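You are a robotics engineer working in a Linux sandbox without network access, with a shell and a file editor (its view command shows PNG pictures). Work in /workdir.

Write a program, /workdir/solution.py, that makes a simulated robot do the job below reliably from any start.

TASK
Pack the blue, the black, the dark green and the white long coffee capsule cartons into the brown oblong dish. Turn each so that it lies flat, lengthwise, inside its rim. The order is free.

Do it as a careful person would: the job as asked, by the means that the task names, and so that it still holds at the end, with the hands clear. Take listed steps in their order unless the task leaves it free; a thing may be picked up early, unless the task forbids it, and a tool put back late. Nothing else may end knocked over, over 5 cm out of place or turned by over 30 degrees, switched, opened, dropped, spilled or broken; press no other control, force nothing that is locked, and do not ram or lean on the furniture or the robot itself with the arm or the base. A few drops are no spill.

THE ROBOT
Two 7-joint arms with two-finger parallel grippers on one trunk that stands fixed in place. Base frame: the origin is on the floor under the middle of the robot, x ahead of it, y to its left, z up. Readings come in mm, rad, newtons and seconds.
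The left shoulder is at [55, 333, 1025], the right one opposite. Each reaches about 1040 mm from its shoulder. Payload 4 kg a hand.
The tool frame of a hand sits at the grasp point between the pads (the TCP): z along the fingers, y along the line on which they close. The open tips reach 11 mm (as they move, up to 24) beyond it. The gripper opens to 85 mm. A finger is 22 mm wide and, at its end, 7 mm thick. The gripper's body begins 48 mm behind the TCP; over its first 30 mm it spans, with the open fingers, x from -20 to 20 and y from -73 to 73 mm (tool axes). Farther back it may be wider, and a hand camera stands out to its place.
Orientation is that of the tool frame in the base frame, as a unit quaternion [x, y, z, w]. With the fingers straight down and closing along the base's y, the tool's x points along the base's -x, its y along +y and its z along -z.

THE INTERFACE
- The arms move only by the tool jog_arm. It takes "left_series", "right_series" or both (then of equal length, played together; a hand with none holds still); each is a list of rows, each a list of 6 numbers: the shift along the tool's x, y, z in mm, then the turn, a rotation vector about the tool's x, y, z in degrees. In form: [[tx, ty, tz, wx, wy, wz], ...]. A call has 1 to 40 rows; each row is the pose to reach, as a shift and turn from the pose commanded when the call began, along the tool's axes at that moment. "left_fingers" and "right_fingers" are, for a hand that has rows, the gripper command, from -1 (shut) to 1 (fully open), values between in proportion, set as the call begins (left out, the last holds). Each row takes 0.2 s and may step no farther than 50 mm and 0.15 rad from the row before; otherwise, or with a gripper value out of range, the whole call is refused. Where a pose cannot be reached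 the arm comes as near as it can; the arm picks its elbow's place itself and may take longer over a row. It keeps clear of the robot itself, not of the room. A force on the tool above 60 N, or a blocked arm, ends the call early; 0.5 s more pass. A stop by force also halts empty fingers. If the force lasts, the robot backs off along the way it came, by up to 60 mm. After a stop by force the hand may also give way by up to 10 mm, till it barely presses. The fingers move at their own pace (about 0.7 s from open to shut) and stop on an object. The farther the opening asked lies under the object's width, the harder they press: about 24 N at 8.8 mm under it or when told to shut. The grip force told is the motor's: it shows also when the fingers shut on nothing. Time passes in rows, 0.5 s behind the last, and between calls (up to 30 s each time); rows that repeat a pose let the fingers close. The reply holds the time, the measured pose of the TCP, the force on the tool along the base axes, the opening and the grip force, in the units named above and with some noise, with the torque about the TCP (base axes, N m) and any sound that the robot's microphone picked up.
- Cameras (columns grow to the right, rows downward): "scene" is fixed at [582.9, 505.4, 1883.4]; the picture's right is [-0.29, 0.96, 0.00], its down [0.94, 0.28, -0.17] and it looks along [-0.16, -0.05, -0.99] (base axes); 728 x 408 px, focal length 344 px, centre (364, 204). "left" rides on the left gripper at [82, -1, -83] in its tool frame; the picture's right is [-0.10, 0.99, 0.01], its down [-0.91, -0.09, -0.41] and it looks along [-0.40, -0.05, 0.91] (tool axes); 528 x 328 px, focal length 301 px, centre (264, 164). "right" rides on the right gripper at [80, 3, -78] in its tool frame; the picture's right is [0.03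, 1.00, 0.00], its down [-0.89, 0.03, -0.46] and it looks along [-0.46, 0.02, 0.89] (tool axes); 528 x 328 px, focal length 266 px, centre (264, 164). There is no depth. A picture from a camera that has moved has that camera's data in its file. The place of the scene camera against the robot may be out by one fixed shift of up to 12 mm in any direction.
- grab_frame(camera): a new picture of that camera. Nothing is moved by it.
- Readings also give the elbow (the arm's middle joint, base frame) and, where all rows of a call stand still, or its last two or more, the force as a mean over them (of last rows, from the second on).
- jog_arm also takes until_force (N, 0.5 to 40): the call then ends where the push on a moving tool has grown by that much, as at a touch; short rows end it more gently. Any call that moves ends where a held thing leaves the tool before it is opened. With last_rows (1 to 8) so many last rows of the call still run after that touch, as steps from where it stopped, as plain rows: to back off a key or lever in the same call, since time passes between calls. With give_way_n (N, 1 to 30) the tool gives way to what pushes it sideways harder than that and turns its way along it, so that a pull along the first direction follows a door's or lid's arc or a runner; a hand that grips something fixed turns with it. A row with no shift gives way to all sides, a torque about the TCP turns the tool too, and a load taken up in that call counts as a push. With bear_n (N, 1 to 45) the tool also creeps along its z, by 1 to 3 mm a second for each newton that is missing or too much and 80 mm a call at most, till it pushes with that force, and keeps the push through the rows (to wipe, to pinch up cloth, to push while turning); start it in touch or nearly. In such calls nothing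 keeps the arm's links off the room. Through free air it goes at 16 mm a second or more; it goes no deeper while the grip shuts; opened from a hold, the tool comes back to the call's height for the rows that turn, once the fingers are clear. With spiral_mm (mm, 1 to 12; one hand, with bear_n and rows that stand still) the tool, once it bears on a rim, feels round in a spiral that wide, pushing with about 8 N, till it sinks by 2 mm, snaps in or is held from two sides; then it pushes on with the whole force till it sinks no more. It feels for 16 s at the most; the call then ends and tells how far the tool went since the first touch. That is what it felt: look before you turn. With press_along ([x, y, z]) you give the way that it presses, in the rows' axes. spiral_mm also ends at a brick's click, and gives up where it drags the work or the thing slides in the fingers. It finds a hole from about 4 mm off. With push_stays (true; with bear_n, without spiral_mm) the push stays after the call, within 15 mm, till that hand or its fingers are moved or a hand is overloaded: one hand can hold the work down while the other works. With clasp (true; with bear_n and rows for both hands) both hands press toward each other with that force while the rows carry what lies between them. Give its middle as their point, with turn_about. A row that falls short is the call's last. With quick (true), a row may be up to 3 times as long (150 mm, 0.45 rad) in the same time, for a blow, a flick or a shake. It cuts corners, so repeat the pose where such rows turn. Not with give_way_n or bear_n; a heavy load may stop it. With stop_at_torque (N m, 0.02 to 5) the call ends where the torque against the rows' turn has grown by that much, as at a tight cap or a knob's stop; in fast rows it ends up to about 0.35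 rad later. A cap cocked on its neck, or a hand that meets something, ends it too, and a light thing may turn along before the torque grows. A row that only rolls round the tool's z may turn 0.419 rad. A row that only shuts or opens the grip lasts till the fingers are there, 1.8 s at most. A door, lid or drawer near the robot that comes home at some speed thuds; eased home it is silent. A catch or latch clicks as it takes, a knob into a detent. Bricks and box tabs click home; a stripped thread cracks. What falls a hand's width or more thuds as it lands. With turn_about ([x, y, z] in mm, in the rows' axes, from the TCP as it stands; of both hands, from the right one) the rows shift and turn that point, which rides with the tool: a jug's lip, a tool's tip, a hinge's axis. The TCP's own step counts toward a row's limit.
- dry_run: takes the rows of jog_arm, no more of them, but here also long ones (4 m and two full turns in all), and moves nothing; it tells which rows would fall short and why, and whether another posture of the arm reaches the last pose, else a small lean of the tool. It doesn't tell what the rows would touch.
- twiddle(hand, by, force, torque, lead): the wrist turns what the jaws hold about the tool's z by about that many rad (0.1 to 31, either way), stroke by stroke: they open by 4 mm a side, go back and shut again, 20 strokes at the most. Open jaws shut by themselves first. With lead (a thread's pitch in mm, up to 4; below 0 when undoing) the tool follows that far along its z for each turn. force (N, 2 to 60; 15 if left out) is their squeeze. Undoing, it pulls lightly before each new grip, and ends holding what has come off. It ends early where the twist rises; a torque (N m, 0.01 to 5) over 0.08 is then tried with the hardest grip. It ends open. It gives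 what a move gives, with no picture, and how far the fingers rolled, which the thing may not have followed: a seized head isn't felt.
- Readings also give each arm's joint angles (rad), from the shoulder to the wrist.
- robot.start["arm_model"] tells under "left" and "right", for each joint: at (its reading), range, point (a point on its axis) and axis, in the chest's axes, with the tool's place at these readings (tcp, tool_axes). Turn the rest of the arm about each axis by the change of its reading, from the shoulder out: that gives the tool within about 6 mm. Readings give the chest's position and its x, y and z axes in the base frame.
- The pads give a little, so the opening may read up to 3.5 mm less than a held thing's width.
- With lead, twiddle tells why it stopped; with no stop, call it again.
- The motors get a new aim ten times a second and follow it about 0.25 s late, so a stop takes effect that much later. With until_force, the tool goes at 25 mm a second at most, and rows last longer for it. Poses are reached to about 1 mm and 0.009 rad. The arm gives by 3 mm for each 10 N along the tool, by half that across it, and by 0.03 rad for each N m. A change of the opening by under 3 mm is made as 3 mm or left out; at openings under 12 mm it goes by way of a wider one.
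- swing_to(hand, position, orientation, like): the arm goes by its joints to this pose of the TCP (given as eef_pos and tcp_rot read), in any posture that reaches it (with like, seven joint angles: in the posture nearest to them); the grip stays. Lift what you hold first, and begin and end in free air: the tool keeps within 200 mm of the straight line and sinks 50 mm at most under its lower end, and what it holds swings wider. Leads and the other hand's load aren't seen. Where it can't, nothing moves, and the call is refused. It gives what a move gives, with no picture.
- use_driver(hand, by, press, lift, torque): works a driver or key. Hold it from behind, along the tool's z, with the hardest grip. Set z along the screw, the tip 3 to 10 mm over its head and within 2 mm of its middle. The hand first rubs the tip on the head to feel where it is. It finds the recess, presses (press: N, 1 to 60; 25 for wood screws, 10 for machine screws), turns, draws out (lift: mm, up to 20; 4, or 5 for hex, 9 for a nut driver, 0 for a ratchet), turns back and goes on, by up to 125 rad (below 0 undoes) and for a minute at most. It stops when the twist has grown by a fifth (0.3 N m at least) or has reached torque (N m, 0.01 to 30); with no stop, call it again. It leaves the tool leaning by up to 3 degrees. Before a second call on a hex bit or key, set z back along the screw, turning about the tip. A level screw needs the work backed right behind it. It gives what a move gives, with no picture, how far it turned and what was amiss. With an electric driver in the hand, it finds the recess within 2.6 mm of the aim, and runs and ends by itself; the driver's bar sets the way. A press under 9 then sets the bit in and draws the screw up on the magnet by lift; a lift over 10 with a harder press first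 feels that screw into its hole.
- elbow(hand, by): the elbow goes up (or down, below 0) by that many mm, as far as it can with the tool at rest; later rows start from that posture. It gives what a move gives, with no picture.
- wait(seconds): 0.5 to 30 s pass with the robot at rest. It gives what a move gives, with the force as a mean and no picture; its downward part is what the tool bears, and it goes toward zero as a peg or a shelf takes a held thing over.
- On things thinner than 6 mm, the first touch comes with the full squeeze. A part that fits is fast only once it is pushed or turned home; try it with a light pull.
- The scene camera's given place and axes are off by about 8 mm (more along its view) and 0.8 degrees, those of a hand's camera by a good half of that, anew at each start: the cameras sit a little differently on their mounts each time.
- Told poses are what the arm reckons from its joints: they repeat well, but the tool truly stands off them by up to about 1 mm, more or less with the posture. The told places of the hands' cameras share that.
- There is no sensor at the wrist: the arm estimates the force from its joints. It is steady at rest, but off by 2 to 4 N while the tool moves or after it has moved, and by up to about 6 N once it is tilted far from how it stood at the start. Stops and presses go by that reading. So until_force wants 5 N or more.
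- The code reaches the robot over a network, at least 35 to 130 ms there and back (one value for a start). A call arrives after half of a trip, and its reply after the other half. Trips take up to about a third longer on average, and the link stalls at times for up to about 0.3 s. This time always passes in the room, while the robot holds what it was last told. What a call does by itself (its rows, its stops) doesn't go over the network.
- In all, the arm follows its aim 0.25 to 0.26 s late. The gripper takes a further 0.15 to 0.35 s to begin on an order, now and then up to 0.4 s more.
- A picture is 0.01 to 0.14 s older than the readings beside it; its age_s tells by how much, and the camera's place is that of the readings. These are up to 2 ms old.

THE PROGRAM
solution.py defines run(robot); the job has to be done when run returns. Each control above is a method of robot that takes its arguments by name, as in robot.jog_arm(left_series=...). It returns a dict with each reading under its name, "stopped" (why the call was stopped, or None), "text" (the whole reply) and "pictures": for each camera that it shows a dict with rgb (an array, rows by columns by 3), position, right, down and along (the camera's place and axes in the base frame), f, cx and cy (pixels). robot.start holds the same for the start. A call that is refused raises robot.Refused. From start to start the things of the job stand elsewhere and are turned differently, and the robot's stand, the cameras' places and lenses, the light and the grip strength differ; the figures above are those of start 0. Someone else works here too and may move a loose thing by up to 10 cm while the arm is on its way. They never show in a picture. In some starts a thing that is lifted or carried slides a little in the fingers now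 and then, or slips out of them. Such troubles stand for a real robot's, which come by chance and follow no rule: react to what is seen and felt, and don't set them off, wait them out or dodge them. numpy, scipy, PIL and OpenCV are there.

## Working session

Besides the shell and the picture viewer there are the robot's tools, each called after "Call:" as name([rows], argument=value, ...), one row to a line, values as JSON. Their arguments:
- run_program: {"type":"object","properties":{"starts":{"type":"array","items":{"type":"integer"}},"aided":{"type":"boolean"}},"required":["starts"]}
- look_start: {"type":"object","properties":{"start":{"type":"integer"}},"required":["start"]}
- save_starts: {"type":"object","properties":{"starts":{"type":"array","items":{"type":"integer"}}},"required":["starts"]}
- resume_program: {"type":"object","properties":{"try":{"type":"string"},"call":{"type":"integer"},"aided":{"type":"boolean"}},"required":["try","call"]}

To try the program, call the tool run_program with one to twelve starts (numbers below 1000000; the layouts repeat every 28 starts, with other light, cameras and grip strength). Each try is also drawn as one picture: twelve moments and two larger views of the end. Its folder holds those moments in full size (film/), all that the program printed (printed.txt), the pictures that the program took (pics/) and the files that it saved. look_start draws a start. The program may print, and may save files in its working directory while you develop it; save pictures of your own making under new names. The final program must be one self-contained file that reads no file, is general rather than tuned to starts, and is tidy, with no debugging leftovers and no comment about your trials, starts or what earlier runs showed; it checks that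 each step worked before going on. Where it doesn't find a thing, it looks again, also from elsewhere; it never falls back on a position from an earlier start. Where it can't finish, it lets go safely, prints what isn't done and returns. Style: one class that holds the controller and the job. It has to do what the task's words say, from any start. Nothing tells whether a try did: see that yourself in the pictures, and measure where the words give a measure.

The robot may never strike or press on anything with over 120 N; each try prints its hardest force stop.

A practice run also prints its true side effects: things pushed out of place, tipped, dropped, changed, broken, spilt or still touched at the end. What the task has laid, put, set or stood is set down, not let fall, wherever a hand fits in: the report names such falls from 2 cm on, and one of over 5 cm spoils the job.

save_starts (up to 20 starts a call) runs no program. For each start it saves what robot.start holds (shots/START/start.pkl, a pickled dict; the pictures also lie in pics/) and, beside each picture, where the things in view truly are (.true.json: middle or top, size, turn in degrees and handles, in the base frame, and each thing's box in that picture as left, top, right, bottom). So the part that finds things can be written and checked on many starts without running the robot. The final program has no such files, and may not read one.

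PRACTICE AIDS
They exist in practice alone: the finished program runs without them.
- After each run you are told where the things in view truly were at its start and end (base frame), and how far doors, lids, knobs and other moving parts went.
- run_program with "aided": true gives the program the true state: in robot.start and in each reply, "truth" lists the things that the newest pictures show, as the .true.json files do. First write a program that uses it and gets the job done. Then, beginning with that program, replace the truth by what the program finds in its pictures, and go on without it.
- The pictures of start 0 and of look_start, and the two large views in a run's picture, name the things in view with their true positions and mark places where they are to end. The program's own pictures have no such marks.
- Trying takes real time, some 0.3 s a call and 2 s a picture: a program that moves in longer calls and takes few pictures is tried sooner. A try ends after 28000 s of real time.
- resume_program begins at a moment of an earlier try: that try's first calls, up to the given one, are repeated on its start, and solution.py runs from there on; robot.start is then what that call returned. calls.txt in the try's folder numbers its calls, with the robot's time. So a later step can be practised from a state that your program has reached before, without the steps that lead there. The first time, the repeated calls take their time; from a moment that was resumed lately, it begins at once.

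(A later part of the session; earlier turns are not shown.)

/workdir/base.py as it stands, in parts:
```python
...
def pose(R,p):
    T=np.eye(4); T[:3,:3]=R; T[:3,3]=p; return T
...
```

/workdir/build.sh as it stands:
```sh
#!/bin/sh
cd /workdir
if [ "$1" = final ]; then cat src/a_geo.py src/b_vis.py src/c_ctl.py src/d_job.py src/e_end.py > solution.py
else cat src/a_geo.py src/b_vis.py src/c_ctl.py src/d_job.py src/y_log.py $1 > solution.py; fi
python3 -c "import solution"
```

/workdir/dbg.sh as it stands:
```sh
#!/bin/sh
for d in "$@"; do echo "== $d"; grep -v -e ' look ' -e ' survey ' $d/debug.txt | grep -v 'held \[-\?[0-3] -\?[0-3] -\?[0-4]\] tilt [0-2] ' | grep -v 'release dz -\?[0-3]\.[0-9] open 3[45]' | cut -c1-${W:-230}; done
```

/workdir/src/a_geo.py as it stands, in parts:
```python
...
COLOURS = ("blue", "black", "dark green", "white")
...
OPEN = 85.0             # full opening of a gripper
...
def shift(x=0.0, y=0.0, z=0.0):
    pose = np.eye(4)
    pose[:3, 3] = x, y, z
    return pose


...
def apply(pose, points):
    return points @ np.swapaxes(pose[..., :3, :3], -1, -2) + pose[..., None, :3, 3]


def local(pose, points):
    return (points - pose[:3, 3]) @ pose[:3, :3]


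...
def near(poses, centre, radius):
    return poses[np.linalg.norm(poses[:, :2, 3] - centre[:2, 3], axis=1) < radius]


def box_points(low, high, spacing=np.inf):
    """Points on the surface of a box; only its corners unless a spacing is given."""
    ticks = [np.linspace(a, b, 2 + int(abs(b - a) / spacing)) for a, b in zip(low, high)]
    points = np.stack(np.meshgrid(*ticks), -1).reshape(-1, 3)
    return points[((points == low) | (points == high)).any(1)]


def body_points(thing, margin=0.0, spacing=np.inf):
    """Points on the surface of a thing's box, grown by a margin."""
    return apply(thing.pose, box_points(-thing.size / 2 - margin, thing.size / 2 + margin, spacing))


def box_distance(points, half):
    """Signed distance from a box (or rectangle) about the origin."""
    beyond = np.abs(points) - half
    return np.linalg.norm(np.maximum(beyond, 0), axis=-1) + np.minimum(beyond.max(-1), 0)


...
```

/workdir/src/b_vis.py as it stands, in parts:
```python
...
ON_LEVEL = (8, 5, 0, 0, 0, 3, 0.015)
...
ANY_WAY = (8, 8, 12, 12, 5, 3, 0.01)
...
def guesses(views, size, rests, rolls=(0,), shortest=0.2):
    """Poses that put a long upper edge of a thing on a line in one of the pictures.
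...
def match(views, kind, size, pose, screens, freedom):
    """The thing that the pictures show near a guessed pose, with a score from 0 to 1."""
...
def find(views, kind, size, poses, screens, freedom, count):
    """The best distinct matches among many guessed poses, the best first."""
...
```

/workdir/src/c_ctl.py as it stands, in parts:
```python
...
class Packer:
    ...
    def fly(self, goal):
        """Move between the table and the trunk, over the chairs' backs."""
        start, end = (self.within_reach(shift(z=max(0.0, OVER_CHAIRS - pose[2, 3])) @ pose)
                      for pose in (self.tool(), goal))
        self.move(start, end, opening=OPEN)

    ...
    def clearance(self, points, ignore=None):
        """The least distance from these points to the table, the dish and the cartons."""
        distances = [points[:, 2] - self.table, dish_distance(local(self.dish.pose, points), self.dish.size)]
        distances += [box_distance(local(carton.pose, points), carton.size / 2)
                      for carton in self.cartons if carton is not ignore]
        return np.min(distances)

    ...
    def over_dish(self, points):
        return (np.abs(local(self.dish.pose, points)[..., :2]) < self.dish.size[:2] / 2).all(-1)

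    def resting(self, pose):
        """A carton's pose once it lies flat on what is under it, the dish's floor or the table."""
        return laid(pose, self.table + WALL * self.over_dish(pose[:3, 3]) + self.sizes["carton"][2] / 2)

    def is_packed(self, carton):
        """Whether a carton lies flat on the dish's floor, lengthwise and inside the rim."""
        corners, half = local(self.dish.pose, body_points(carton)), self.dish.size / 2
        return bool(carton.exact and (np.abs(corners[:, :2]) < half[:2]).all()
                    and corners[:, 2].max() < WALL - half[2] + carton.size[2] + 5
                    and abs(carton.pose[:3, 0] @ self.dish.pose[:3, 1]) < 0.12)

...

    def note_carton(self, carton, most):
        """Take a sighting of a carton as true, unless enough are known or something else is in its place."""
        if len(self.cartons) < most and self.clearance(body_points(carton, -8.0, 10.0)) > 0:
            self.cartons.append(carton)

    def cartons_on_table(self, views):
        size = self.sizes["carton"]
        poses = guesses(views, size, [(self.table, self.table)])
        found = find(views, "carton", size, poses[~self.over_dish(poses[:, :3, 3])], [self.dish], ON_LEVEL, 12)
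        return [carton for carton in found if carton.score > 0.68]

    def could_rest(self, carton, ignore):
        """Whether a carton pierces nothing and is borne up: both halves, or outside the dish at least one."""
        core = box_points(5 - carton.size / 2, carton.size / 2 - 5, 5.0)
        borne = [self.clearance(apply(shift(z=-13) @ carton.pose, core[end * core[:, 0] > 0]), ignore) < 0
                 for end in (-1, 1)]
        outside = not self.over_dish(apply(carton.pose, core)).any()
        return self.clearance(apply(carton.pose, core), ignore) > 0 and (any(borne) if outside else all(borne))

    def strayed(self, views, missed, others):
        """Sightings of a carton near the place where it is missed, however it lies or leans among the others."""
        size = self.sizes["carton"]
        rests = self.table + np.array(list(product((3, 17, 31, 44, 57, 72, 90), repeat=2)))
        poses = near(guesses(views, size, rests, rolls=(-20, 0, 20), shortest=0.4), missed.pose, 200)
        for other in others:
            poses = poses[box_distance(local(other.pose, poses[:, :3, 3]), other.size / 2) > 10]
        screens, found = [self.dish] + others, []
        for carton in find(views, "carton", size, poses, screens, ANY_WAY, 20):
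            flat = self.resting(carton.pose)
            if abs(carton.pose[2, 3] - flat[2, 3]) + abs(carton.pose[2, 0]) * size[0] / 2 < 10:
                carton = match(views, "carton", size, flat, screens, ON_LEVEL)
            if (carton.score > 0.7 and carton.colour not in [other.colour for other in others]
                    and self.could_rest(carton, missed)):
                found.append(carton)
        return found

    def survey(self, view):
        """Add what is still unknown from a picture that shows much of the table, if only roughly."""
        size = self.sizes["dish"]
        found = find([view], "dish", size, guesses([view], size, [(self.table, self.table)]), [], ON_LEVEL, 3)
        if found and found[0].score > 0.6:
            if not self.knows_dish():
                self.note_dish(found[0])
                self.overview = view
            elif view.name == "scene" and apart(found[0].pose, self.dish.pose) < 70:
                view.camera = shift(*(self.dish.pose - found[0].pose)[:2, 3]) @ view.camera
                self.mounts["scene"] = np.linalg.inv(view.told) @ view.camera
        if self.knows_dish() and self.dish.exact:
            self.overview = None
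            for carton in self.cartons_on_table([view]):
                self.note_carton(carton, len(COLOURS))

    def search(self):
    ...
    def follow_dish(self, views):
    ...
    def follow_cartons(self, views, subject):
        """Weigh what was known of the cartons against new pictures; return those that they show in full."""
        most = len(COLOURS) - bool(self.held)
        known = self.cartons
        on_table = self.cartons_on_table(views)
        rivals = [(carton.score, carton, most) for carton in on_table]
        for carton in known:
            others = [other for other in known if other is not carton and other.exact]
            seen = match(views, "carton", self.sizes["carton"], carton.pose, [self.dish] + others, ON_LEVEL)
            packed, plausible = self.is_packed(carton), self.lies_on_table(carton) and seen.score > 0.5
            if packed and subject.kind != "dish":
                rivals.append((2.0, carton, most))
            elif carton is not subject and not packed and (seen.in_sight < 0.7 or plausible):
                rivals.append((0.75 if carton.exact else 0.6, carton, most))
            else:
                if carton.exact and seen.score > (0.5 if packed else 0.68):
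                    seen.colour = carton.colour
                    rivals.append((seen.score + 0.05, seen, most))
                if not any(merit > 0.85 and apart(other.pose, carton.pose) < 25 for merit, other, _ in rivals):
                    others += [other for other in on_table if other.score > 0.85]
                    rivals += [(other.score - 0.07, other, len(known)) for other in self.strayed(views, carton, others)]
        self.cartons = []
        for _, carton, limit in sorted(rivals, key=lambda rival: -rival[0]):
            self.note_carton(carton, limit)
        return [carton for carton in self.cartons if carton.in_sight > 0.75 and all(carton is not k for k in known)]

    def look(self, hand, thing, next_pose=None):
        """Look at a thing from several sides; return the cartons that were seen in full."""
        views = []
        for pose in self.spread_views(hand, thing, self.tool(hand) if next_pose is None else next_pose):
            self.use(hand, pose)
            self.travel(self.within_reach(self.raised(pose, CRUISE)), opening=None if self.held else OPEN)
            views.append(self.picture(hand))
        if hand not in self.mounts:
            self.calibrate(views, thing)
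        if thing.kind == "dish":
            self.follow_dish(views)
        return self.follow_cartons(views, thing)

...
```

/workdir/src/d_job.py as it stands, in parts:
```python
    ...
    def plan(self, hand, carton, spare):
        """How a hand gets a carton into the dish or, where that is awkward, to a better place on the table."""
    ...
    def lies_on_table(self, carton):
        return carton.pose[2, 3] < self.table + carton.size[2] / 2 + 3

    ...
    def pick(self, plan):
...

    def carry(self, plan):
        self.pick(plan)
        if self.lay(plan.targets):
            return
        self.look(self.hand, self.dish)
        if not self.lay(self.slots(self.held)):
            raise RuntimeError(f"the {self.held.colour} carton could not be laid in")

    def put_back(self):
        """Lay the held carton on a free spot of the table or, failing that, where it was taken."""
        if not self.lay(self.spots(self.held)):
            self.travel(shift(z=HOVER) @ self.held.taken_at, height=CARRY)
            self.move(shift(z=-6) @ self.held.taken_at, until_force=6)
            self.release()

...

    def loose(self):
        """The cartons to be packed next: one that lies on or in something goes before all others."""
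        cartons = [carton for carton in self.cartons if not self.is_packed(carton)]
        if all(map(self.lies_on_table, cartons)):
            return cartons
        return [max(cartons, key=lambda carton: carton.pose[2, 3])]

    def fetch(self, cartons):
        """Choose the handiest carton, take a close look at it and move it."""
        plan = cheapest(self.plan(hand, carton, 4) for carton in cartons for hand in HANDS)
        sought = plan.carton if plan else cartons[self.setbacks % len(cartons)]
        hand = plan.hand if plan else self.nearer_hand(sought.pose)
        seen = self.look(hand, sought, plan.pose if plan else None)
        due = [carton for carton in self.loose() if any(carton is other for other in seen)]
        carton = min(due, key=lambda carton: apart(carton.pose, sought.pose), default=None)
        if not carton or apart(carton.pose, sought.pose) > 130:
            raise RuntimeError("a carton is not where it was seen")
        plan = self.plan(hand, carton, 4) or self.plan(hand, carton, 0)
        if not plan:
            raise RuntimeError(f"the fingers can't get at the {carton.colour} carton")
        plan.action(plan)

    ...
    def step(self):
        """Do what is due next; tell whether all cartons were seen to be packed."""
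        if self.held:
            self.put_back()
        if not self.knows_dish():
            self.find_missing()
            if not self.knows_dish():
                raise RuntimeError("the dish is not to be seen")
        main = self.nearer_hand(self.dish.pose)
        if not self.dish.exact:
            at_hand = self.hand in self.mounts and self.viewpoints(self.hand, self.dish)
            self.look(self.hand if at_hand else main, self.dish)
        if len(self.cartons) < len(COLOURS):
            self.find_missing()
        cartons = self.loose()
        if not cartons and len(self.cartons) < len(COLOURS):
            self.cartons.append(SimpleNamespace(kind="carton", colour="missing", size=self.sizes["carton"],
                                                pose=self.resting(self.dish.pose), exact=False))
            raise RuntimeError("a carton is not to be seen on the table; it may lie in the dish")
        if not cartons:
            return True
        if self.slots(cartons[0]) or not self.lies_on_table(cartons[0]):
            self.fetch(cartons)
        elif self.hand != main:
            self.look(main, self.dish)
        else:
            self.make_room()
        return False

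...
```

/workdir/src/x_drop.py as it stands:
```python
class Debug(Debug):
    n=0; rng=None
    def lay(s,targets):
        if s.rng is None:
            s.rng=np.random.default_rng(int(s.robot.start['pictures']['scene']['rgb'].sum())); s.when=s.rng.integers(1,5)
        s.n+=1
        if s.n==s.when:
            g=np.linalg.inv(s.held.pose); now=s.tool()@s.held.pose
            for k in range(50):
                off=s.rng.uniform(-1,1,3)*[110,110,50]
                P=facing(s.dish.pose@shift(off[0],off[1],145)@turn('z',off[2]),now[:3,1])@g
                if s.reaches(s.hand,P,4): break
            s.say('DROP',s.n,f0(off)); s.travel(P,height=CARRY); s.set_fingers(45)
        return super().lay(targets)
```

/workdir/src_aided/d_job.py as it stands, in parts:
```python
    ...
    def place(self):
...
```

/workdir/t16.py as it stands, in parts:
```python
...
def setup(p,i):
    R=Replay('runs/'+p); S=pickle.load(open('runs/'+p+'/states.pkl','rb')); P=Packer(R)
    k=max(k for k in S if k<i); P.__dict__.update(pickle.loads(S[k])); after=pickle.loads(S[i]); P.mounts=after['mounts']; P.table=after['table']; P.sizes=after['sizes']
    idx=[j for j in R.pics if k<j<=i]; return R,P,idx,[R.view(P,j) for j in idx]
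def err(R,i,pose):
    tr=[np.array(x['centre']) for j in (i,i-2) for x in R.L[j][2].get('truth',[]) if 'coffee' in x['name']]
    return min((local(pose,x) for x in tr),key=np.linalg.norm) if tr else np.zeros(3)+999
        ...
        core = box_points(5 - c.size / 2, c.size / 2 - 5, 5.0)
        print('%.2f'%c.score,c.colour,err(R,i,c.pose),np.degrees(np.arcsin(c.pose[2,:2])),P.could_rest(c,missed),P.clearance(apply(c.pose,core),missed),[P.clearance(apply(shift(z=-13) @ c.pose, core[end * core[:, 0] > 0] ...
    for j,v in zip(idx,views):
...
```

```bash
cd /workdir && grep -c 'UNCONFIRMED bro' runs/01[0-3]_*/debug.txt | grep -v ':0' ; cp -r src src_bak13 && python3 - <<'E'
import re
p='src/c_ctl.py'; s=open(p).read()
old=s[s.index('    def note_carton'):s.index('    def cartons_on_table')]
new='''    def note_carton(self, carton, most=len(COLOURS)):
        """Take a sighting of a carton as true, unless enough are known or something else is in its place."""
        if len(self.cartons) < most and self.clearance(body_points(carton, -8.0, 10.0)) > 0:
            self.cartons.append(carton)

'''
s=s.replace(old,new)
old=s[s.index('    def could_rest'):s.index('    def survey')]
new='''    def could_rest(self, carton, ignore):
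        """Whether a carton pierces nothing and, unless it is seen very clearly, something bears up both its halves."""
        core = box_points(5 - carton.size / 2, carton.size / 2 - 5, 5.0)
        borne = [self.clearance(apply(shift(z=-16) @ carton.pose, core[end * core[:, 0] > -15]), ignore) < 0
                 for end in (-1, 1)]
        outside = not self.over_dish(apply(carton.pose, core)).any()
        return (self.clearance(apply(carton.pose, core), ignore) > 0
                and (carton.score > 0.85 or all(borne) or outside and any(borne)))

    def strayed(self, views, thing, others):
        """Sightings of a missing carton around a thing's place, however it lies or leans among the others."""
        size = self.sizes["carton"]
        rests = self.table + np.array(list(product((3, 17, 31, 44, 57, 72, 90), repeat=2)))
        poses = near(guesses(views, size, rests, rolls=(-20, 0, 20), shortest=0.4), thing.pose, 200)
        for other in others:
            poses = poses[box_distance(local(other.pose, poses[:, :3, 3]), other.size / 2) > 10]
        screens, missing, found = [self.dish] + others, set(COLOURS) - {other.colour for other in others}, []
        for carton in find(views, "carton", size, poses, screens, ANY_WAY, 20):
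            flat = self.resting(carton.pose)
            if abs(carton.pose[2, 3] - flat[2, 3]) + abs(carton.pose[2, 0]) * size[0] / 2 < 10:
                carton = match(views, "carton", size, flat, screens, ON_LEVEL)
            if (carton.score > (0.6 if self.is_packed(carton) else 0.7) and carton.colour in missing
                    and self.could_rest(carton, thing)):
                found.append(carton)
        return sorted(found, key=lambda carton: -carton.score)

'''
s=s.replace(old,new)
s=s.replace("                self.note_carton(carton, len(COLOURS))\n","                self.note_carton(carton)\n")
s=s.replace('''        most = len(COLOURS) - bool(self.held)
        known = self.cartons
''','''        known, most = self.cartons, len(COLOURS)
''')
s=s.replace('''            self.note_carton(carton, limit)
        return [carton''','''            self.note_carton(carton, limit)
        while subject.kind == "dish" and self.setbacks and len(self.cartons) < most:
            found = self.strayed(views, self.dish, self.cartons)
            if not found:
                break
            self.cartons.append(found[0])
        return [carton''')
s=s.replace("opening=None if self.held else OPEN)","opening=OPEN)")
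open(p,'w').write(s)
p='src/d_job.py'; s=open(p).read()
old=s[s.index('    def carry'):s.index('    def put_back')]
new='''    def carry(self, plan):
        self.pick(plan)
        if not self.lay(plan.targets):
            raise RuntimeError(f"the {self.held.colour} carton could not be laid down")

'''
s=s.replace(old,new)
old=s[s.index('    def loose'):s.index('    def fetch')]
new='''    def loose(self):
        """The cartons to be packed next: one that has slipped or lies on something goes before all others."""
        cartons = [carton for carton in self.cartons if not self.is_packed(carton)]
        urgent = [carton for carton in cartons if not (carton.score and self.lies_on_table(carton))]
        return [max(urgent, key=lambda carton: carton.pose[2, 3])] if urgent else cartons

'''
s=s.replace(old,new)
old=s[s.index('            self.cartons.append(SimpleNamespace(kind="carton", colour="missing"'):s.index('        if not cartons:\n            return True')]
s=s.replace(old,'            raise RuntimeError("a carton is not to be seen")\n')
open(p,'w').write(s)
E
./build.sh src/x_drop.py && cat rp.py && cat > t17.py <<'E'
from t16 import *
import time
for a in sys.argv[1:]:
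    p,i=a.split(':'); i=int(i); R,P,idx,views=setup(p,i); t=time.time(); P.follow_dish(views); P.follow_cartons(views,P.dish)
    print(a,'%.1fs'%(time.time()-t),[(c.colour,'%.2f'%c.score,np.round(err(R,i,c.pose)).tolist(),P.is_packed(c)) for c in P.cartons])
E
grep -h -n 'look .* dish' runs/013_start153/debug.txt | cut -c1-60
```

```text
runs/013_start151/debug.txt:1
import pickle,sys,time,os,glob
from mont import mont
exec(''.join(open('src/'+f).read() for f in ('a_geo.py','b_vis.py','c_ctl.py','d_job.py')))
class Replay:
        s.L=pickle.load(open(path+'/log.pkl','rb')); s.start=s.L[0][2]
        s.pics=[i for i,(n,kw,r) in enumerate(s.L) if n=='grab_frame']
    def grab_frame(s,camera): return s.L[s.i][2]
    def view(s,P,i):
        s.i=i; P.state=[r for n,kw,r in s.L[:i] if 'left_eef_pos' in r][-1]
        name=s.L[i][1]['camera']
        if name!='scene': P.hand=name
        return P.picture(name)
    def truth(s,i):
        tr=s.L[i][2]['truth']; D=None if i==0 else s.truth(0)[0]; C=[]
        for x in tr:
            if 'top' in x: D=shift(*x['top'])@shift(z=21.5)@turn('z',x['yaw']+90)
            elif 'coffee' in x['name']: C.append(shift(*x['centre'])@turn('z',x['yaw']+90))
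        return D,C
    def image(s,i): return np.ascontiguousarray(list(s.L[i][2]['pictures'].values())[0]['rgb'][...,::-1])
def draw(im,v,kind,size,pose,col,sc=1,screens=[]):
    px,al,w,ins=outline_in(v,kind,size,pose[None],screens)
    for p in px[0][(w[0]>0)&ins[0]]: cv2.circle(im,tuple(np.rint((p+.5)*sc-.5).astype(int).clip(-9999,9999).tolist()),1,col,-1)
def perr(T,P):
    e=step_between(T,P); return np.r_[local(T,P[:3,3]),wrap(heading(P[:3,0])-heading(T[:3,0]),180)]
RUNS=sorted(glob.glob('runs/005_start*'),key=lambda p:int(p.split('start')[1]))
np.set_printoptions(precision=1,suppress=True,linewidth=200)
2:  23.6 #11 look right dish bro[455 -469 791] y-42 s0.92 e[
8:  77.5 #34 look right dish bro[455 -469 791] y-42 s0.93 e[
13: 112.1 #53 look right dish bro[455 -470 791] y-42 s0.89 e
15: 129.2 #62 look right dish bro[455 -470 791] y-42 s0.92 e
20: 163.9 #81 look right dish bro[455 -469 791] y-42 s0.91 e
22: 180.3 #90 look right dish bro[455 -469 791] y-42 s0.91 e
31: 208.4 #106 look right dish bro[455 -470 791] y-42 s0.79 
39: 238.6 #117 look right dish bro[455 -469 791] y-42 s0.78 
46: 260.6 #124 look right dish bro[454 -469 791] y-42 s0.80 
52: 309.0 #143 look right dish bro[454 -470 791] y-42 s0.90 
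57: 347.6 #162 look right dish bro[455 -469 791] y-42 s0.92 
```

```bash
cd /workdir && python3 t17.py 013_start144:76 013_start153:106 013_start153:117 013_start153:124 013_start153:143 013_start153:62; W=300 ./dbg.sh runs/013_start151
```

```text
013_start144:76 3.1s [('dark green', '0.94', [-0.0, -0.0, 2.0], True), ('blue', '0.94', [-1.0, -1.0, -16.0], False), ('black', '0.87', [3.0, -1.0, 2.0], False), ('white', '0.76', [-0.0, -2.0, 2.0], False)]
013_start153:106 8.9s [('dark green', '0.95', [-0.0, -2.0, 3.0], False), ('blue', '0.74', [-2.0, -0.0, 3.0], True), ('black', '0.65', [-2.0, 0.0, 3.0], True), ('white', '0.59', [-2.0, -1.0, 3.0], True)]
013_start153:117 11.1s [('dark green', '0.98', [0.0, 2.0, 3.0], False), ('blue', '0.73', [-2.0, -0.0, 3.0], True), ('black', '0.71', [-1.0, -0.0, 3.0], True)]
013_start153:124 10.8s [('dark green', '0.95', [-0.0, -1.0, 3.0], False), ('black', '0.73', [-1.0, 0.0, 3.0], True), ('blue', '0.69', [-1.0, -0.0, 3.0], True), ('white', '0.88', [-1.0, -0.0, 3.0], True)]
013_start153:143 3.4s [('blue', '0.82', [-2.0, 1.0, 3.0], True), ('black', '0.76', [-1.0, -0.0, 3.0], True), ('white', '0.88', [-1.0, -0.0, 3.0], True), ('dark green', '0.81', [-2.0, 0.0, 3.0], False)]
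013_start153:62 1.0s [('white', '0.92', [-2.0, -0.0, 3.0], True), ('blue', '0.90', [-2.0, 0.0, 3.0], True), ('dark green', '0.93', [3.0, 0.0, 3.0], False), ('black', '0.92', [-0.0, -0.0, 3.0], False)]
== runs/013_start151
  31.2 #15 carry left dar[233 855 771] y-30 s0.98 e[0 1 -0] cost 0.2 [0 0 20] [0 0] open 54 
  48.8 #23 DROP 1 [42 -81 16]
  53.9 #25 SETBACK the dark green carton slipped from the fingers /  ['heard: thud']
  59.1 #29   strayed dar~[474 615 777] y-31 s0.00 e[-3 34 27] -> dar[489 645 806] y140 t12 s0.97 e[1 -1 -2] | dar[489 645 807] y140 t13 s0.97 e[1 -1 -3] | dar[489 645 807] y140 t13 s0.97 e[1 -1 -3]
  68.3 #33 carry left dar[489 645 806] y140 t12 s0.98 e[1 -1 -2] cost 0.3 [0 0 20] [0 0] open 54 
 107.9 #52 carry left blu[744 418 771] y-45 s0.99 e[-1 -1 -0] cost 0.3 [0 0 20] [0 0] open 55 
 117.2 #54   UNCONFIRMED blu[744 418 771] y-45 s0.99 e[-38 42 -0]
 118.4 #55 SETBACK the blue carton has moved /  []
 136.4 #63   strayed blu[744 418 771] y-45 s0.99 e[-54 60 -0] -> 
 136.4 #63 carry left blu[748 499 771] y-46 s0.91 e[-0 -0 -0] cost 0.5 [0 0 20] [0 0] open 54 
 173.8 #79 push [-105 -15]
 178.5 #81   UNCONFIRMED bro[503 700 781] y-47 s0.81 e[-2 -1 -0]
 178.5 #81 SETBACK the dish has moved /  []
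 186.0 #85 push [-105 -16]
 214.9 #98 carry left bla[828 654 771] y34 s0.89 e[1 -0 -0] cost 2.4 [0 0 23] [0 -26] open 53 
 246.3 #113   strayed bla[494 691 777] y133 s0.00 e[1 -0 -0]P -> bla[494 690 777] y133 s0.76 e[2 -0 -0]P | bla[494 690 777] y-47 s0.76 e[-2 0 -0]P | bla[488 698 786] y-47 t7 s0.73 e[7 -1 -10]
 246.3 #113 push [-105 -31]
 271.6 #126 carry left whi[464 1006 771] y151 s0.99 e[-0 -1 -0] cost 3.8 [0 4 20] [-12 0] open 53 
 289.1 #134   held [1 -0 1] tilt 10 grip [1 -1 21]
 293.2 #135 release dz 1.9 open 37.7 F 26 
 306.8 #142 END bro[503 700 781] y-47 s0.82 e[-2 -1 -0] | blu[539 733 777] y-47 s0.94 e[-1 -0 -0]P | whi[461 660 777] y134 s0.92 e[1 -2 -0]P | bla[512 708 777] y-47 s0.85 e[-2 1 -0]P | dar[566 757 777] y-47 s0.84 e[-2 -0 -0]P cpu 40
```

```bash
cd /workdir && python3 - <<'E'
p='src/c_ctl.py'; s=open(p).read()
old=s[s.index('    def could_rest'):s.index('    def strayed')]
new='''    def is_borne(self, carton, ignore):
        """Whether something bears a carton up: both its halves, or outside the dish at least one."""
        core = box_points(5 - carton.size / 2, carton.size / 2 - 5, 5.0)
        borne = [self.clearance(apply(shift(z=-14) @ carton.pose, core[end * core[:, 0] > -15]), ignore) < 0
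                 for end in (-1, 1)]
        return all(borne) if self.over_dish(apply(carton.pose, core)).any() else any(borne)

'''
s=s.replace(old,new)
s=s.replace('''            if (carton.score > (0.6 if self.is_packed(carton) else 0.7) and carton.colour in missing
                    and self.could_rest(carton, thing)):
''','''            carton.score -= 0.0 if self.is_borne(carton, thing) else 0.15
            if (carton.score > (0.6 if self.is_packed(carton) else 0.7) and carton.colour in missing
                    and self.clearance(body_points(carton, -5.0, 5.0), thing) > 0):
''')
open(p,'w').write(s)
E
./build.sh src/x_drop.py;  python3 t17.py 013_start144:76 013_start153:106 013_start153:117; ls runs/013_start151; ls runs/013_start151/film | head -3
```

```text
013_start144:76 3.3s [('dark green', '0.94', [-0.0, -0.0, 2.0], True), ('black', '0.87', [3.0, -1.0, 2.0], False), ('white', '0.76', [-0.0, -2.0, 2.0], False), ('blue', '0.79', [-1.0, -1.0, -16.0], False)]
013_start153:106 8.9s [('dark green', '0.95', [-0.0, -2.0, 3.0], False), ('blue', '0.74', [-2.0, -0.0, 3.0], True), ('black', '0.65', [-2.0, 0.0, 3.0], True), ('white', '0.59', [-2.0, -1.0, 3.0], True)]
013_start153:117 11.5s [('dark green', '0.98', [0.0, 2.0, 3.0], False), ('blue', '0.73', [-2.0, -0.0, 3.0], True), ('black', '0.71', [-1.0, -0.0, 3.0], True)]
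calls.txt
debug.txt
film
film.png
log.pkl
pics
printed.txt
solution.py
states.pkl
00_0s.png
01_15s.png
02_39s.png
```

```bash
cd /workdir && sed -i 's/P.could_rest(c,missed)/P.is_borne(c,missed)/' t16.py && python3 t16.py 013_start144:76
```

```text
013_start144:76 589829 [{'name': 'coffee capsule box', 'centre': [479.0, -556.0, 812.0], 'size': [36.0, 260.0, 36.0], 'yaw': -162.0, 'tilt': 20, 'foot_top_z': [765.0, 860.0]}]
0.94 dark green [-0.6  0.5 -0.9] [-0.2  2.1] True -8.734022891427458 [np.float64(-14.767259351947018), np.float64(-15.07484846979446)]
0.94 blue [ -1.3  -0.9 -15.7] [ 20.7 -14. ] False 7.470477336501585 [np.float64(-5.219462649291472), np.float64(19.138538728630504)]
0.86 blue [-0.8 -0.2 -4.7] [ 14.1 -13.2] False 7.107003725982434 [np.float64(-1.627822553252031), np.float64(0.9370305758567699)]
0.86 dark green [ -1.6   0.  -12.1] [6.9 0.5] True -17.212947466069213 [np.float64(-16.825291960313848), np.float64(-17.13468561684728)]
0.85 dark green [  3.3   1.3 -16.3] [-8.3 -2. ] True -17.164466747881647 [np.float64(-17.899496538506323), np.float64(-15.218855426983794)]
0.82 dark green [-2.7  0.7  1.2] [-8.8  1.9] True -16.843581222754718 [np.float64(-16.641763700718002), np.float64(-26.64877519085644)]
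0.79 dark green [ 2.6 11.6  1.6] [  5.6 -30.7] True -17.740681451860667 [np.float64(-18.319742415762335), np.float64(-15.193847359651896)]
```

View /workdir/v/a.png

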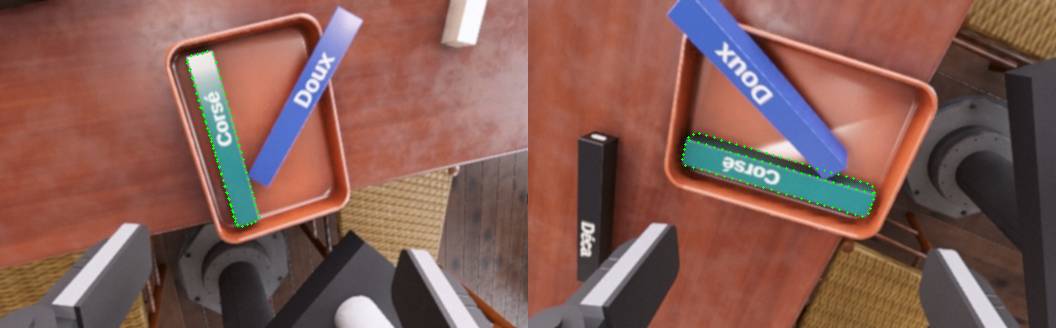

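Call:
run_program(starts=[144,153,168,171,173,174,178,183,184,188,190,194], aided=true)

```text
start 144: the program ran to its end; ended at 347 s after 161 calls; force stops 0; side effects: none; picture: runs/014_start144/film.png
truly, at the start (base frame, mm): coffee capsule box middle [813.0, -464.0, 777.0], turned -34.0 degrees; gratin dish top [476.0, -495.0, 765.0], turned 55.0 degrees; coffee capsule box middle [687.0, -137.0, 777.0], turned 151.0 degrees; coffee capsule box middle [159.0, -770.0, 777.0], turned 156.0 degrees; coffee capsule box middle [386.0, -927.0, 777.0], turned -147.0 degrees; gratin dish middle [476.0, -495.0, 786.0], turned 55.0 degrees
truly, at the end (base frame, mm): coffee capsule box middle [443.0, -544.0, 783.0], turned -125.0 degrees; gratin dish top [476.0, -495.0, 765.0], turned 55.0 degrees; coffee capsule box middle [480.0, -489.0, 783.0], turned 55.0 degrees; coffee capsule box middle [521.0, -430.0, 783.0], turned -125.0 degrees; coffee capsule box middle [502.0, -460.0, 783.0], turned -125.0 degrees; gratin dish middle [476.0, -495.0, 786.0], turned 55.0 degrees
Setback: the white carton slipped from the fingers.
Setback: the dark green carton could not be laid down.
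Setback: the black carton slipped from the fingers.
Done: all four cartons lie flat and lengthwise in the dish.

start 153: the program ran to its end; ended at 257 s after 135 calls; force stops 0; side effects: none; picture: runs/014_start153/film.png
truly, at the start (base frame, mm): coffee capsule box middle [567.0, -220.0, 784.0], turned 104.0 degrees; gratin dish top [454.0, -466.0, 772.0], turned 47.0 degrees; coffee capsule box middle [379.0, -738.0, 784.0], turned 41.0 degrees; coffee capsule box middle [31.0, -709.0, 784.0], turned -52.0 degrees; coffee capsule box middle [719.0, -341.0, 784.0], turned 90.0 degrees; gratin dish middle [454.0, -466.0, 793.0], turned 47.0 degrees; wine glass middle [570.0, -942.0, 833.0], turned 27.0 degrees
truly, at the end (base frame, mm): coffee capsule box middle [462.0, -459.0, 790.0], turned 48.0 degrees; gratin dish top [454.0, -466.0, 772.0], turned 47.0 degrees; coffee capsule box middle [418.0, -508.0, 790.0], turned 48.0 degrees; coffee capsule box middle [511.0, -407.0, 790.0], turned -132.0 degrees; coffee capsule box middle [486.0, -433.0, 790.0], turned 48.0 degrees; gratin dish middle [454.0, -466.0, 793.0], turned 47.0 degrees
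Setback: the blue carton slipped from the fingers.
Setback: the blue carton has moved.
Done: all four cartons lie flat and lengthwise in the dish.

start 168: the program ran to its end; ended at 240 s after 126 calls; force stops 0; side effects: none; picture: runs/014_start168/film.png
truly, at the start (base frame, mm): coffee capsule box middle [378.0, 892.0, 776.0], turned 131.0 degrees; gratin dish top [469.0, 496.0, 764.0], turned 137.0 degrees; coffee capsule box middle [725.0, 199.0, 776.0], turned -115.0 degrees; coffee capsule box middle [767.0, 474.0, 776.0], turned 4.0 degrees; coffee capsule box middle [139.0, 627.0, 776.0], turned -132.0 degrees; gratin dish middle [469.0, 496.0, 785.0], turned 137.0 degrees
truly, at the end (base frame, mm): coffee capsule box middle [479.0, 488.0, 782.0], turned 136.0 degrees; gratin dish top [469.0, 496.0, 764.0], turned 137.0 degrees; coffee capsule box middle [505.0, 463.0, 782.0], turned -44.0 degrees; coffee capsule box middle [430.0, 535.0, 782.0], turned -44.0 degrees; coffee capsule box middle [531.0, 438.0, 782.0], turned 136.0 degrees; gratin dish middle [469.0, 496.0, 785.0], turned 137.0 degrees
Setback: the dark green carton slipped from the fingers.
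Done: all four cartons lie flat and lengthwise in the dish.

start 171: the program ran to its end; ended at 261 s after 128 calls; force stops 0; side effects: none; picture: runs/014_start171/film.png
truly, at the start (base frame, mm): coffee capsule box middle [900.0, -224.0, 777.0], turned 84.0 degrees; gratin dish top [763.0, -524.0, 765.0], turned 44.0 degrees; coffee capsule box middle [231.0, -682.0, 777.0], turned -54.0 degrees; coffee capsule box middle [422.0, -711.0, 777.0], turned 16.0 degrees; coffee capsule box middle [681.0, -14.0, 777.0], turned -72.0 degrees; gratin dish middle [763.0, -524.0, 786.0], turned 44.0 degrees
truly, at the end (base frame, mm): coffee capsule box middle [724.0, -561.0, 783.0], turned 44.0 degrees; gratin dish top [763.0, -524.0, 765.0], turned 44.0 degrees; coffee capsule box middle [772.0, -516.0, 783.0], turned 43.0 degrees; coffee capsule box middle [824.0, -466.0, 783.0], turned 43.0 degrees; coffee capsule box middle [798.0, -490.0, 783.0], turned -137.0 degrees
Setback: the dark green carton slipped from the fingers.
Done: all four cartons lie flat and lengthwise in the dish.

start 173: the program ran to its end; ended at 24 s after 24 calls; force stops 0; side effects: none; picture: runs/014_start173/film.png
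truly, at the start (base frame, mm): coffee capsule box middle [988.0, -210.0, 786.0], turned 44.0 degrees; gratin dish top [850.0, 134.0, 774.0], turned -84.0 degrees; coffee capsule box middle [894.0, 415.0, 786.0], turned 1.0 degrees; coffee capsule box middle [792.0, -274.0, 786.0], turned 26.0 degrees; coffee capsule box middle [791.0, 431.0, 786.0], turned 161.0 degrees
truly, at the end (base frame, mm): coffee capsule box middle [988.0, -210.0, 786.0], turned 44.0 degrees; gratin dish top [850.0, 134.0, 774.0], turned -84.0 degrees; coffee capsule box middle [894.0, 415.0, 786.0], turned 1.0 degrees; coffee capsule box middle [792.0, -274.0, 786.0], turned 26.0 degrees; coffee capsule box middle [791.0, 431.0, 786.0], turned 161.0 degrees; gratin dish middle [850.0, 134.0, 796.0], turned -84.0 degrees
Setback: the left hand did not arrive.
Setback: the left hand did not arrive.
Setback: the left hand did not arrive.
Setback: the left hand did not arrive.
Setback: the left hand did not arrive.
Setback: the left hand did not arrive.
Setback: the left hand did not arrive.
Setback: the left hand did not arrive.
Setback: the left hand did not arrive.
Setback: the left hand did not arrive.
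Setback: the left hand did not arrive.
Setback: the left hand did not arrive.
Setback: the left hand did not arrive.
Setback: the left hand did not arrive.
Setback: the left hand did not arrive.
Setback: the left hand did not arrive.
Setback: the left hand did not arrive.
Setback: the left hand did not arrive.
Setback: the left hand did not arrive.
Setback: the left hand did not arrive.
Not done. Cartons not packed: blue, black, dark green, white

start 174: the program ran to its end; ended at 230 s after 124 calls; force stops 0; side effects: none; picture: runs/014_start174/film.png
truly, at the start (base frame, mm): coffee capsule box middle [186.0, -957.0, 774.0], turned -107.0 degrees; gratin dish top [533.0, -721.0, 762.0], turned -140.0 degrees; coffee capsule box middle [738.0, -574.0, 774.0], turned -127.0 degrees; coffee capsule box middle [635.0, -392.0, 774.0], turned -79.0 degrees; coffee capsule box middle [175.0, -556.0, 774.0], turned -57.0 degrees; gratin dish middle [533.0, -721.0, 784.0], turned -140.0 degrees
truly, at the end (base frame, mm): coffee capsule box middle [568.0, -691.0, 780.0], turned -141.0 degrees; gratin dish top [533.0, -721.0, 762.0], turned -140.0 degrees; coffee capsule box middle [492.0, -758.0, 780.0], turned -140.0 degrees; coffee capsule box middle [595.0, -668.0, 780.0], turned -140.0 degrees; coffee capsule box middle [541.0, -716.0, 780.0], turned 40.0 degrees
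Setback: the black carton slipped from the fingers.
Done: all four cartons lie flat and lengthwise in the dish.

start 178: the program ran to its end; ended at 272 s after 136 calls; force stops 0; side effects: none; picture: runs/014_start178/film.png
truly, at the start (base frame, mm): coffee capsule box middle [819.0, 315.0, 782.0], turned -144.0 degrees; gratin dish top [549.0, 471.0, 770.0], turned 136.0 degrees; coffee capsule box middle [866.0, 98.0, 782.0], turned -151.0 degrees; coffee capsule box middle [372.0, 571.0, 782.0], turned -43.0 degrees; coffee capsule box middle [144.0, 682.0, 782.0], turned 18.0 degrees; gratin dish middle [549.0, 471.0, 791.0], turned 136.0 degrees
truly, at the end (base frame, mm): coffee capsule box middle [559.0, 462.0, 788.0], turned -45.0 degrees; gratin dish top [549.0, 471.0, 770.0], turned 136.0 degrees; coffee capsule box middle [511.0, 509.0, 788.0], turned 135.0 degrees; coffee capsule box middle [584.0, 436.0, 788.0], turned -45.0 degrees; coffee capsule box middle [610.0, 412.0, 788.0], turned -45.0 degrees; gratin dish middle [549.0, 471.0, 791.0], turned 136.0 degrees
Setback: the white carton has moved.
Setback: the white carton slipped from the fingers.
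Done: all four cartons lie flat and lengthwise in the dish.

start 183: the program ran to its end; ended at 334 s after 177 calls; force stops 0; side effects: none; picture: runs/014_start183/film.png
truly, at the start (base frame, mm): coffee capsule box middle [335.0, 902.0, 785.0], turned -154.0 degrees; gratin dish top [696.0, 641.0, 773.0], turned -48.0 degrees; coffee capsule box middle [857.0, 367.0, 785.0], turned -140.0 degrees; coffee capsule box middle [602.0, 911.0, 785.0], turned 68.0 degrees; coffee capsule box middle [1021.0, 501.0, 785.0], turned 136.0 degrees
truly, at the end (base frame, mm): coffee capsule box middle [755.0, 578.0, 791.0], turned 132.0 degrees; gratin dish top [696.0, 641.0, 773.0], turned -48.0 degrees; coffee capsule box middle [730.0, 604.0, 791.0], turned -46.0 degrees; coffee capsule box middle [707.0, 632.0, 791.0], turned 132.0 degrees; coffee capsule box middle [661.0, 682.0, 791.0], turned 132.0 degrees
Setback: the black carton slipped from the fingers.
Setback: the dark green carton slipped from the fingers.
Setback: the blue carton slipped from the fingers.
Setback: the white carton slipped from the fingers.
Done: all four cartons lie flat and lengthwise in the dish.

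start 184: the program ran to its end; ended at 279 s after 130 calls; force stops 0; side effects: none; picture: runs/014_start184/film.png
truly, at the start (base frame, mm): coffee capsule box middle [715.0, 335.0, 780.0], turned 121.0 degrees; gratin dish top [458.0, 437.0, 768.0], turned 42.0 degrees; coffee capsule box middle [116.0, 627.0, 780.0], turned 170.0 degrees; coffee capsule box middle [752.0, 138.0, 780.0], turned -132.0 degrees; coffee capsule box middle [262.0, 775.0, 780.0], turned 48.0 degrees; gratin dish middle [458.0, 437.0, 789.0], turned 42.0 degrees
truly, at the end (base frame, mm): coffee capsule box middle [469.0, 445.0, 786.0], turned -138.0 degrees; gratin dish top [458.0, 437.0, 768.0], turned 42.0 degrees; coffee capsule box middle [496.0, 469.0, 786.0], turned 42.0 degrees; coffee capsule box middle [419.0, 401.0, 786.0], turned -137.0 degrees; coffee capsule box middle [523.0, 493.0, 786.0], turned 41.0 degrees; gratin dish middle [458.0, 437.0, 789.0], turned 42.0 degrees
Setback: the white carton slipped from the fingers.
Done: all four cartons lie flat and lengthwise in the dish.

start 188: the program ran to its end; ended at 296 s after 155 calls; force stops 0; side effects: none; picture: runs/014_start188/film.png
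truly, at the start (base frame, mm): coffee capsule box middle [214.0, 1002.0, 774.0], turned -97.0 degrees; gratin dish top [692.0, 802.0, 762.0], turned -45.0 degrees; coffee capsule box middle [437.0, 945.0, 774.0], turned 126.0 degrees; coffee capsule box middle [792.0, 392.0, 774.0], turned 125.0 degrees; coffee capsule box middle [961.0, 656.0, 774.0], turned -12.0 degrees
truly, at the end (base frame, mm): coffee capsule box middle [700.0, 795.0, 780.0], turned 135.0 degrees; gratin dish top [692.0, 802.0, 762.0], turned -45.0 degrees; coffee capsule box middle [726.0, 768.0, 780.0], turned 135.0 degrees; coffee capsule box middle [751.0, 743.0, 780.0], turned 135.0 degrees; coffee capsule box middle [650.0, 843.0, 780.0], turned -44.0 degrees
Setback: the dark green carton slipped from the fingers.
Setback: the black carton slipped from the fingers.
Done: all four cartons lie flat and lengthwise in the dish.

start 190: the program ran to its end; ended at 312 s after 137 calls; force stops 0; side effects: coffee capsule box was dropped, not set down; picture: runs/014_start190/film.png
truly, at the start (base frame, mm): coffee capsule box middle [120.0, 687.0, 784.0], turned -146.0 degrees; gratin dish top [547.0, 647.0, 772.0], turned -130.0 degrees; coffee capsule box middle [851.0, 478.0, 784.0], turned -169.0 degrees; coffee capsule box middle [389.0, 893.0, 784.0], turned -69.0 degrees; coffee capsule box middle [688.0, 254.0, 784.0], turned -89.0 degrees; candlestick middle [243.0, 980.0, 836.0], turned 172.0 degrees; clementine middle [-19.0, 1139.0, 805.0], turned -164.0 degrees; fruit bowl middle [-20.0, 1142.0, 802.0], turned -164.0 degrees; wine glass middle [178.0, 1175.0, 834.0], turned 164.0 degrees
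truly, at the end (base frame, mm): coffee capsule box middle [581.0, 684.0, 790.0], turned -130.0 degrees; gratin dish top [547.0, 647.0, 772.0], turned -130.0 degrees; coffee capsule box middle [516.0, 605.0, 790.0], turned -129.0 degrees; coffee capsule box middle [603.0, 712.0, 790.0], turned -130.0 degrees; coffee capsule box middle [557.0, 656.0, 790.0], turned -130.0 degrees; gratin dish middle [547.0, 647.0, 794.0], turned -130.0 degrees
Setback: the white carton has moved.
Setback: the white carton slipped from the fingers.
Done: all four cartons lie flat and lengthwise in the dish.

start 194: the program ran to its end; ended at 250 s after 124 calls; force stops 0; side effects: none; picture: runs/014_start194/film.png
truly, at the start (base frame, mm): coffee capsule box middle [911.0, 481.0, 774.0], turned 83.0 degrees; gratin dish top [668.0, 709.0, 762.0], turned -26.0 degrees; coffee capsule box middle [800.0, 324.0, 774.0], turned 65.0 degrees; coffee capsule box middle [448.0, 889.0, 774.0], turned 134.0 degrees; coffee capsule box middle [375.0, 667.0, 774.0], turned 45.0 degrees; gratin dish middle [668.0, 709.0, 784.0], turned -26.0 degrees
truly, at the end (base frame, mm): coffee capsule box middle [619.0, 732.0, 780.0], turned 155.0 degrees; gratin dish top [668.0, 709.0, 762.0], turned -26.0 degrees; coffee capsule box middle [678.0, 705.0, 780.0], turned 154.0 degrees; coffee capsule box middle [743.0, 673.0, 780.0], turned 155.0 degrees; coffee capsule box middle [711.0, 689.0, 780.0], turned -25.0 degrees
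Setback: the white carton slipped from the fingers.
Done: all four cartons lie flat and lengthwise in the dish.
```

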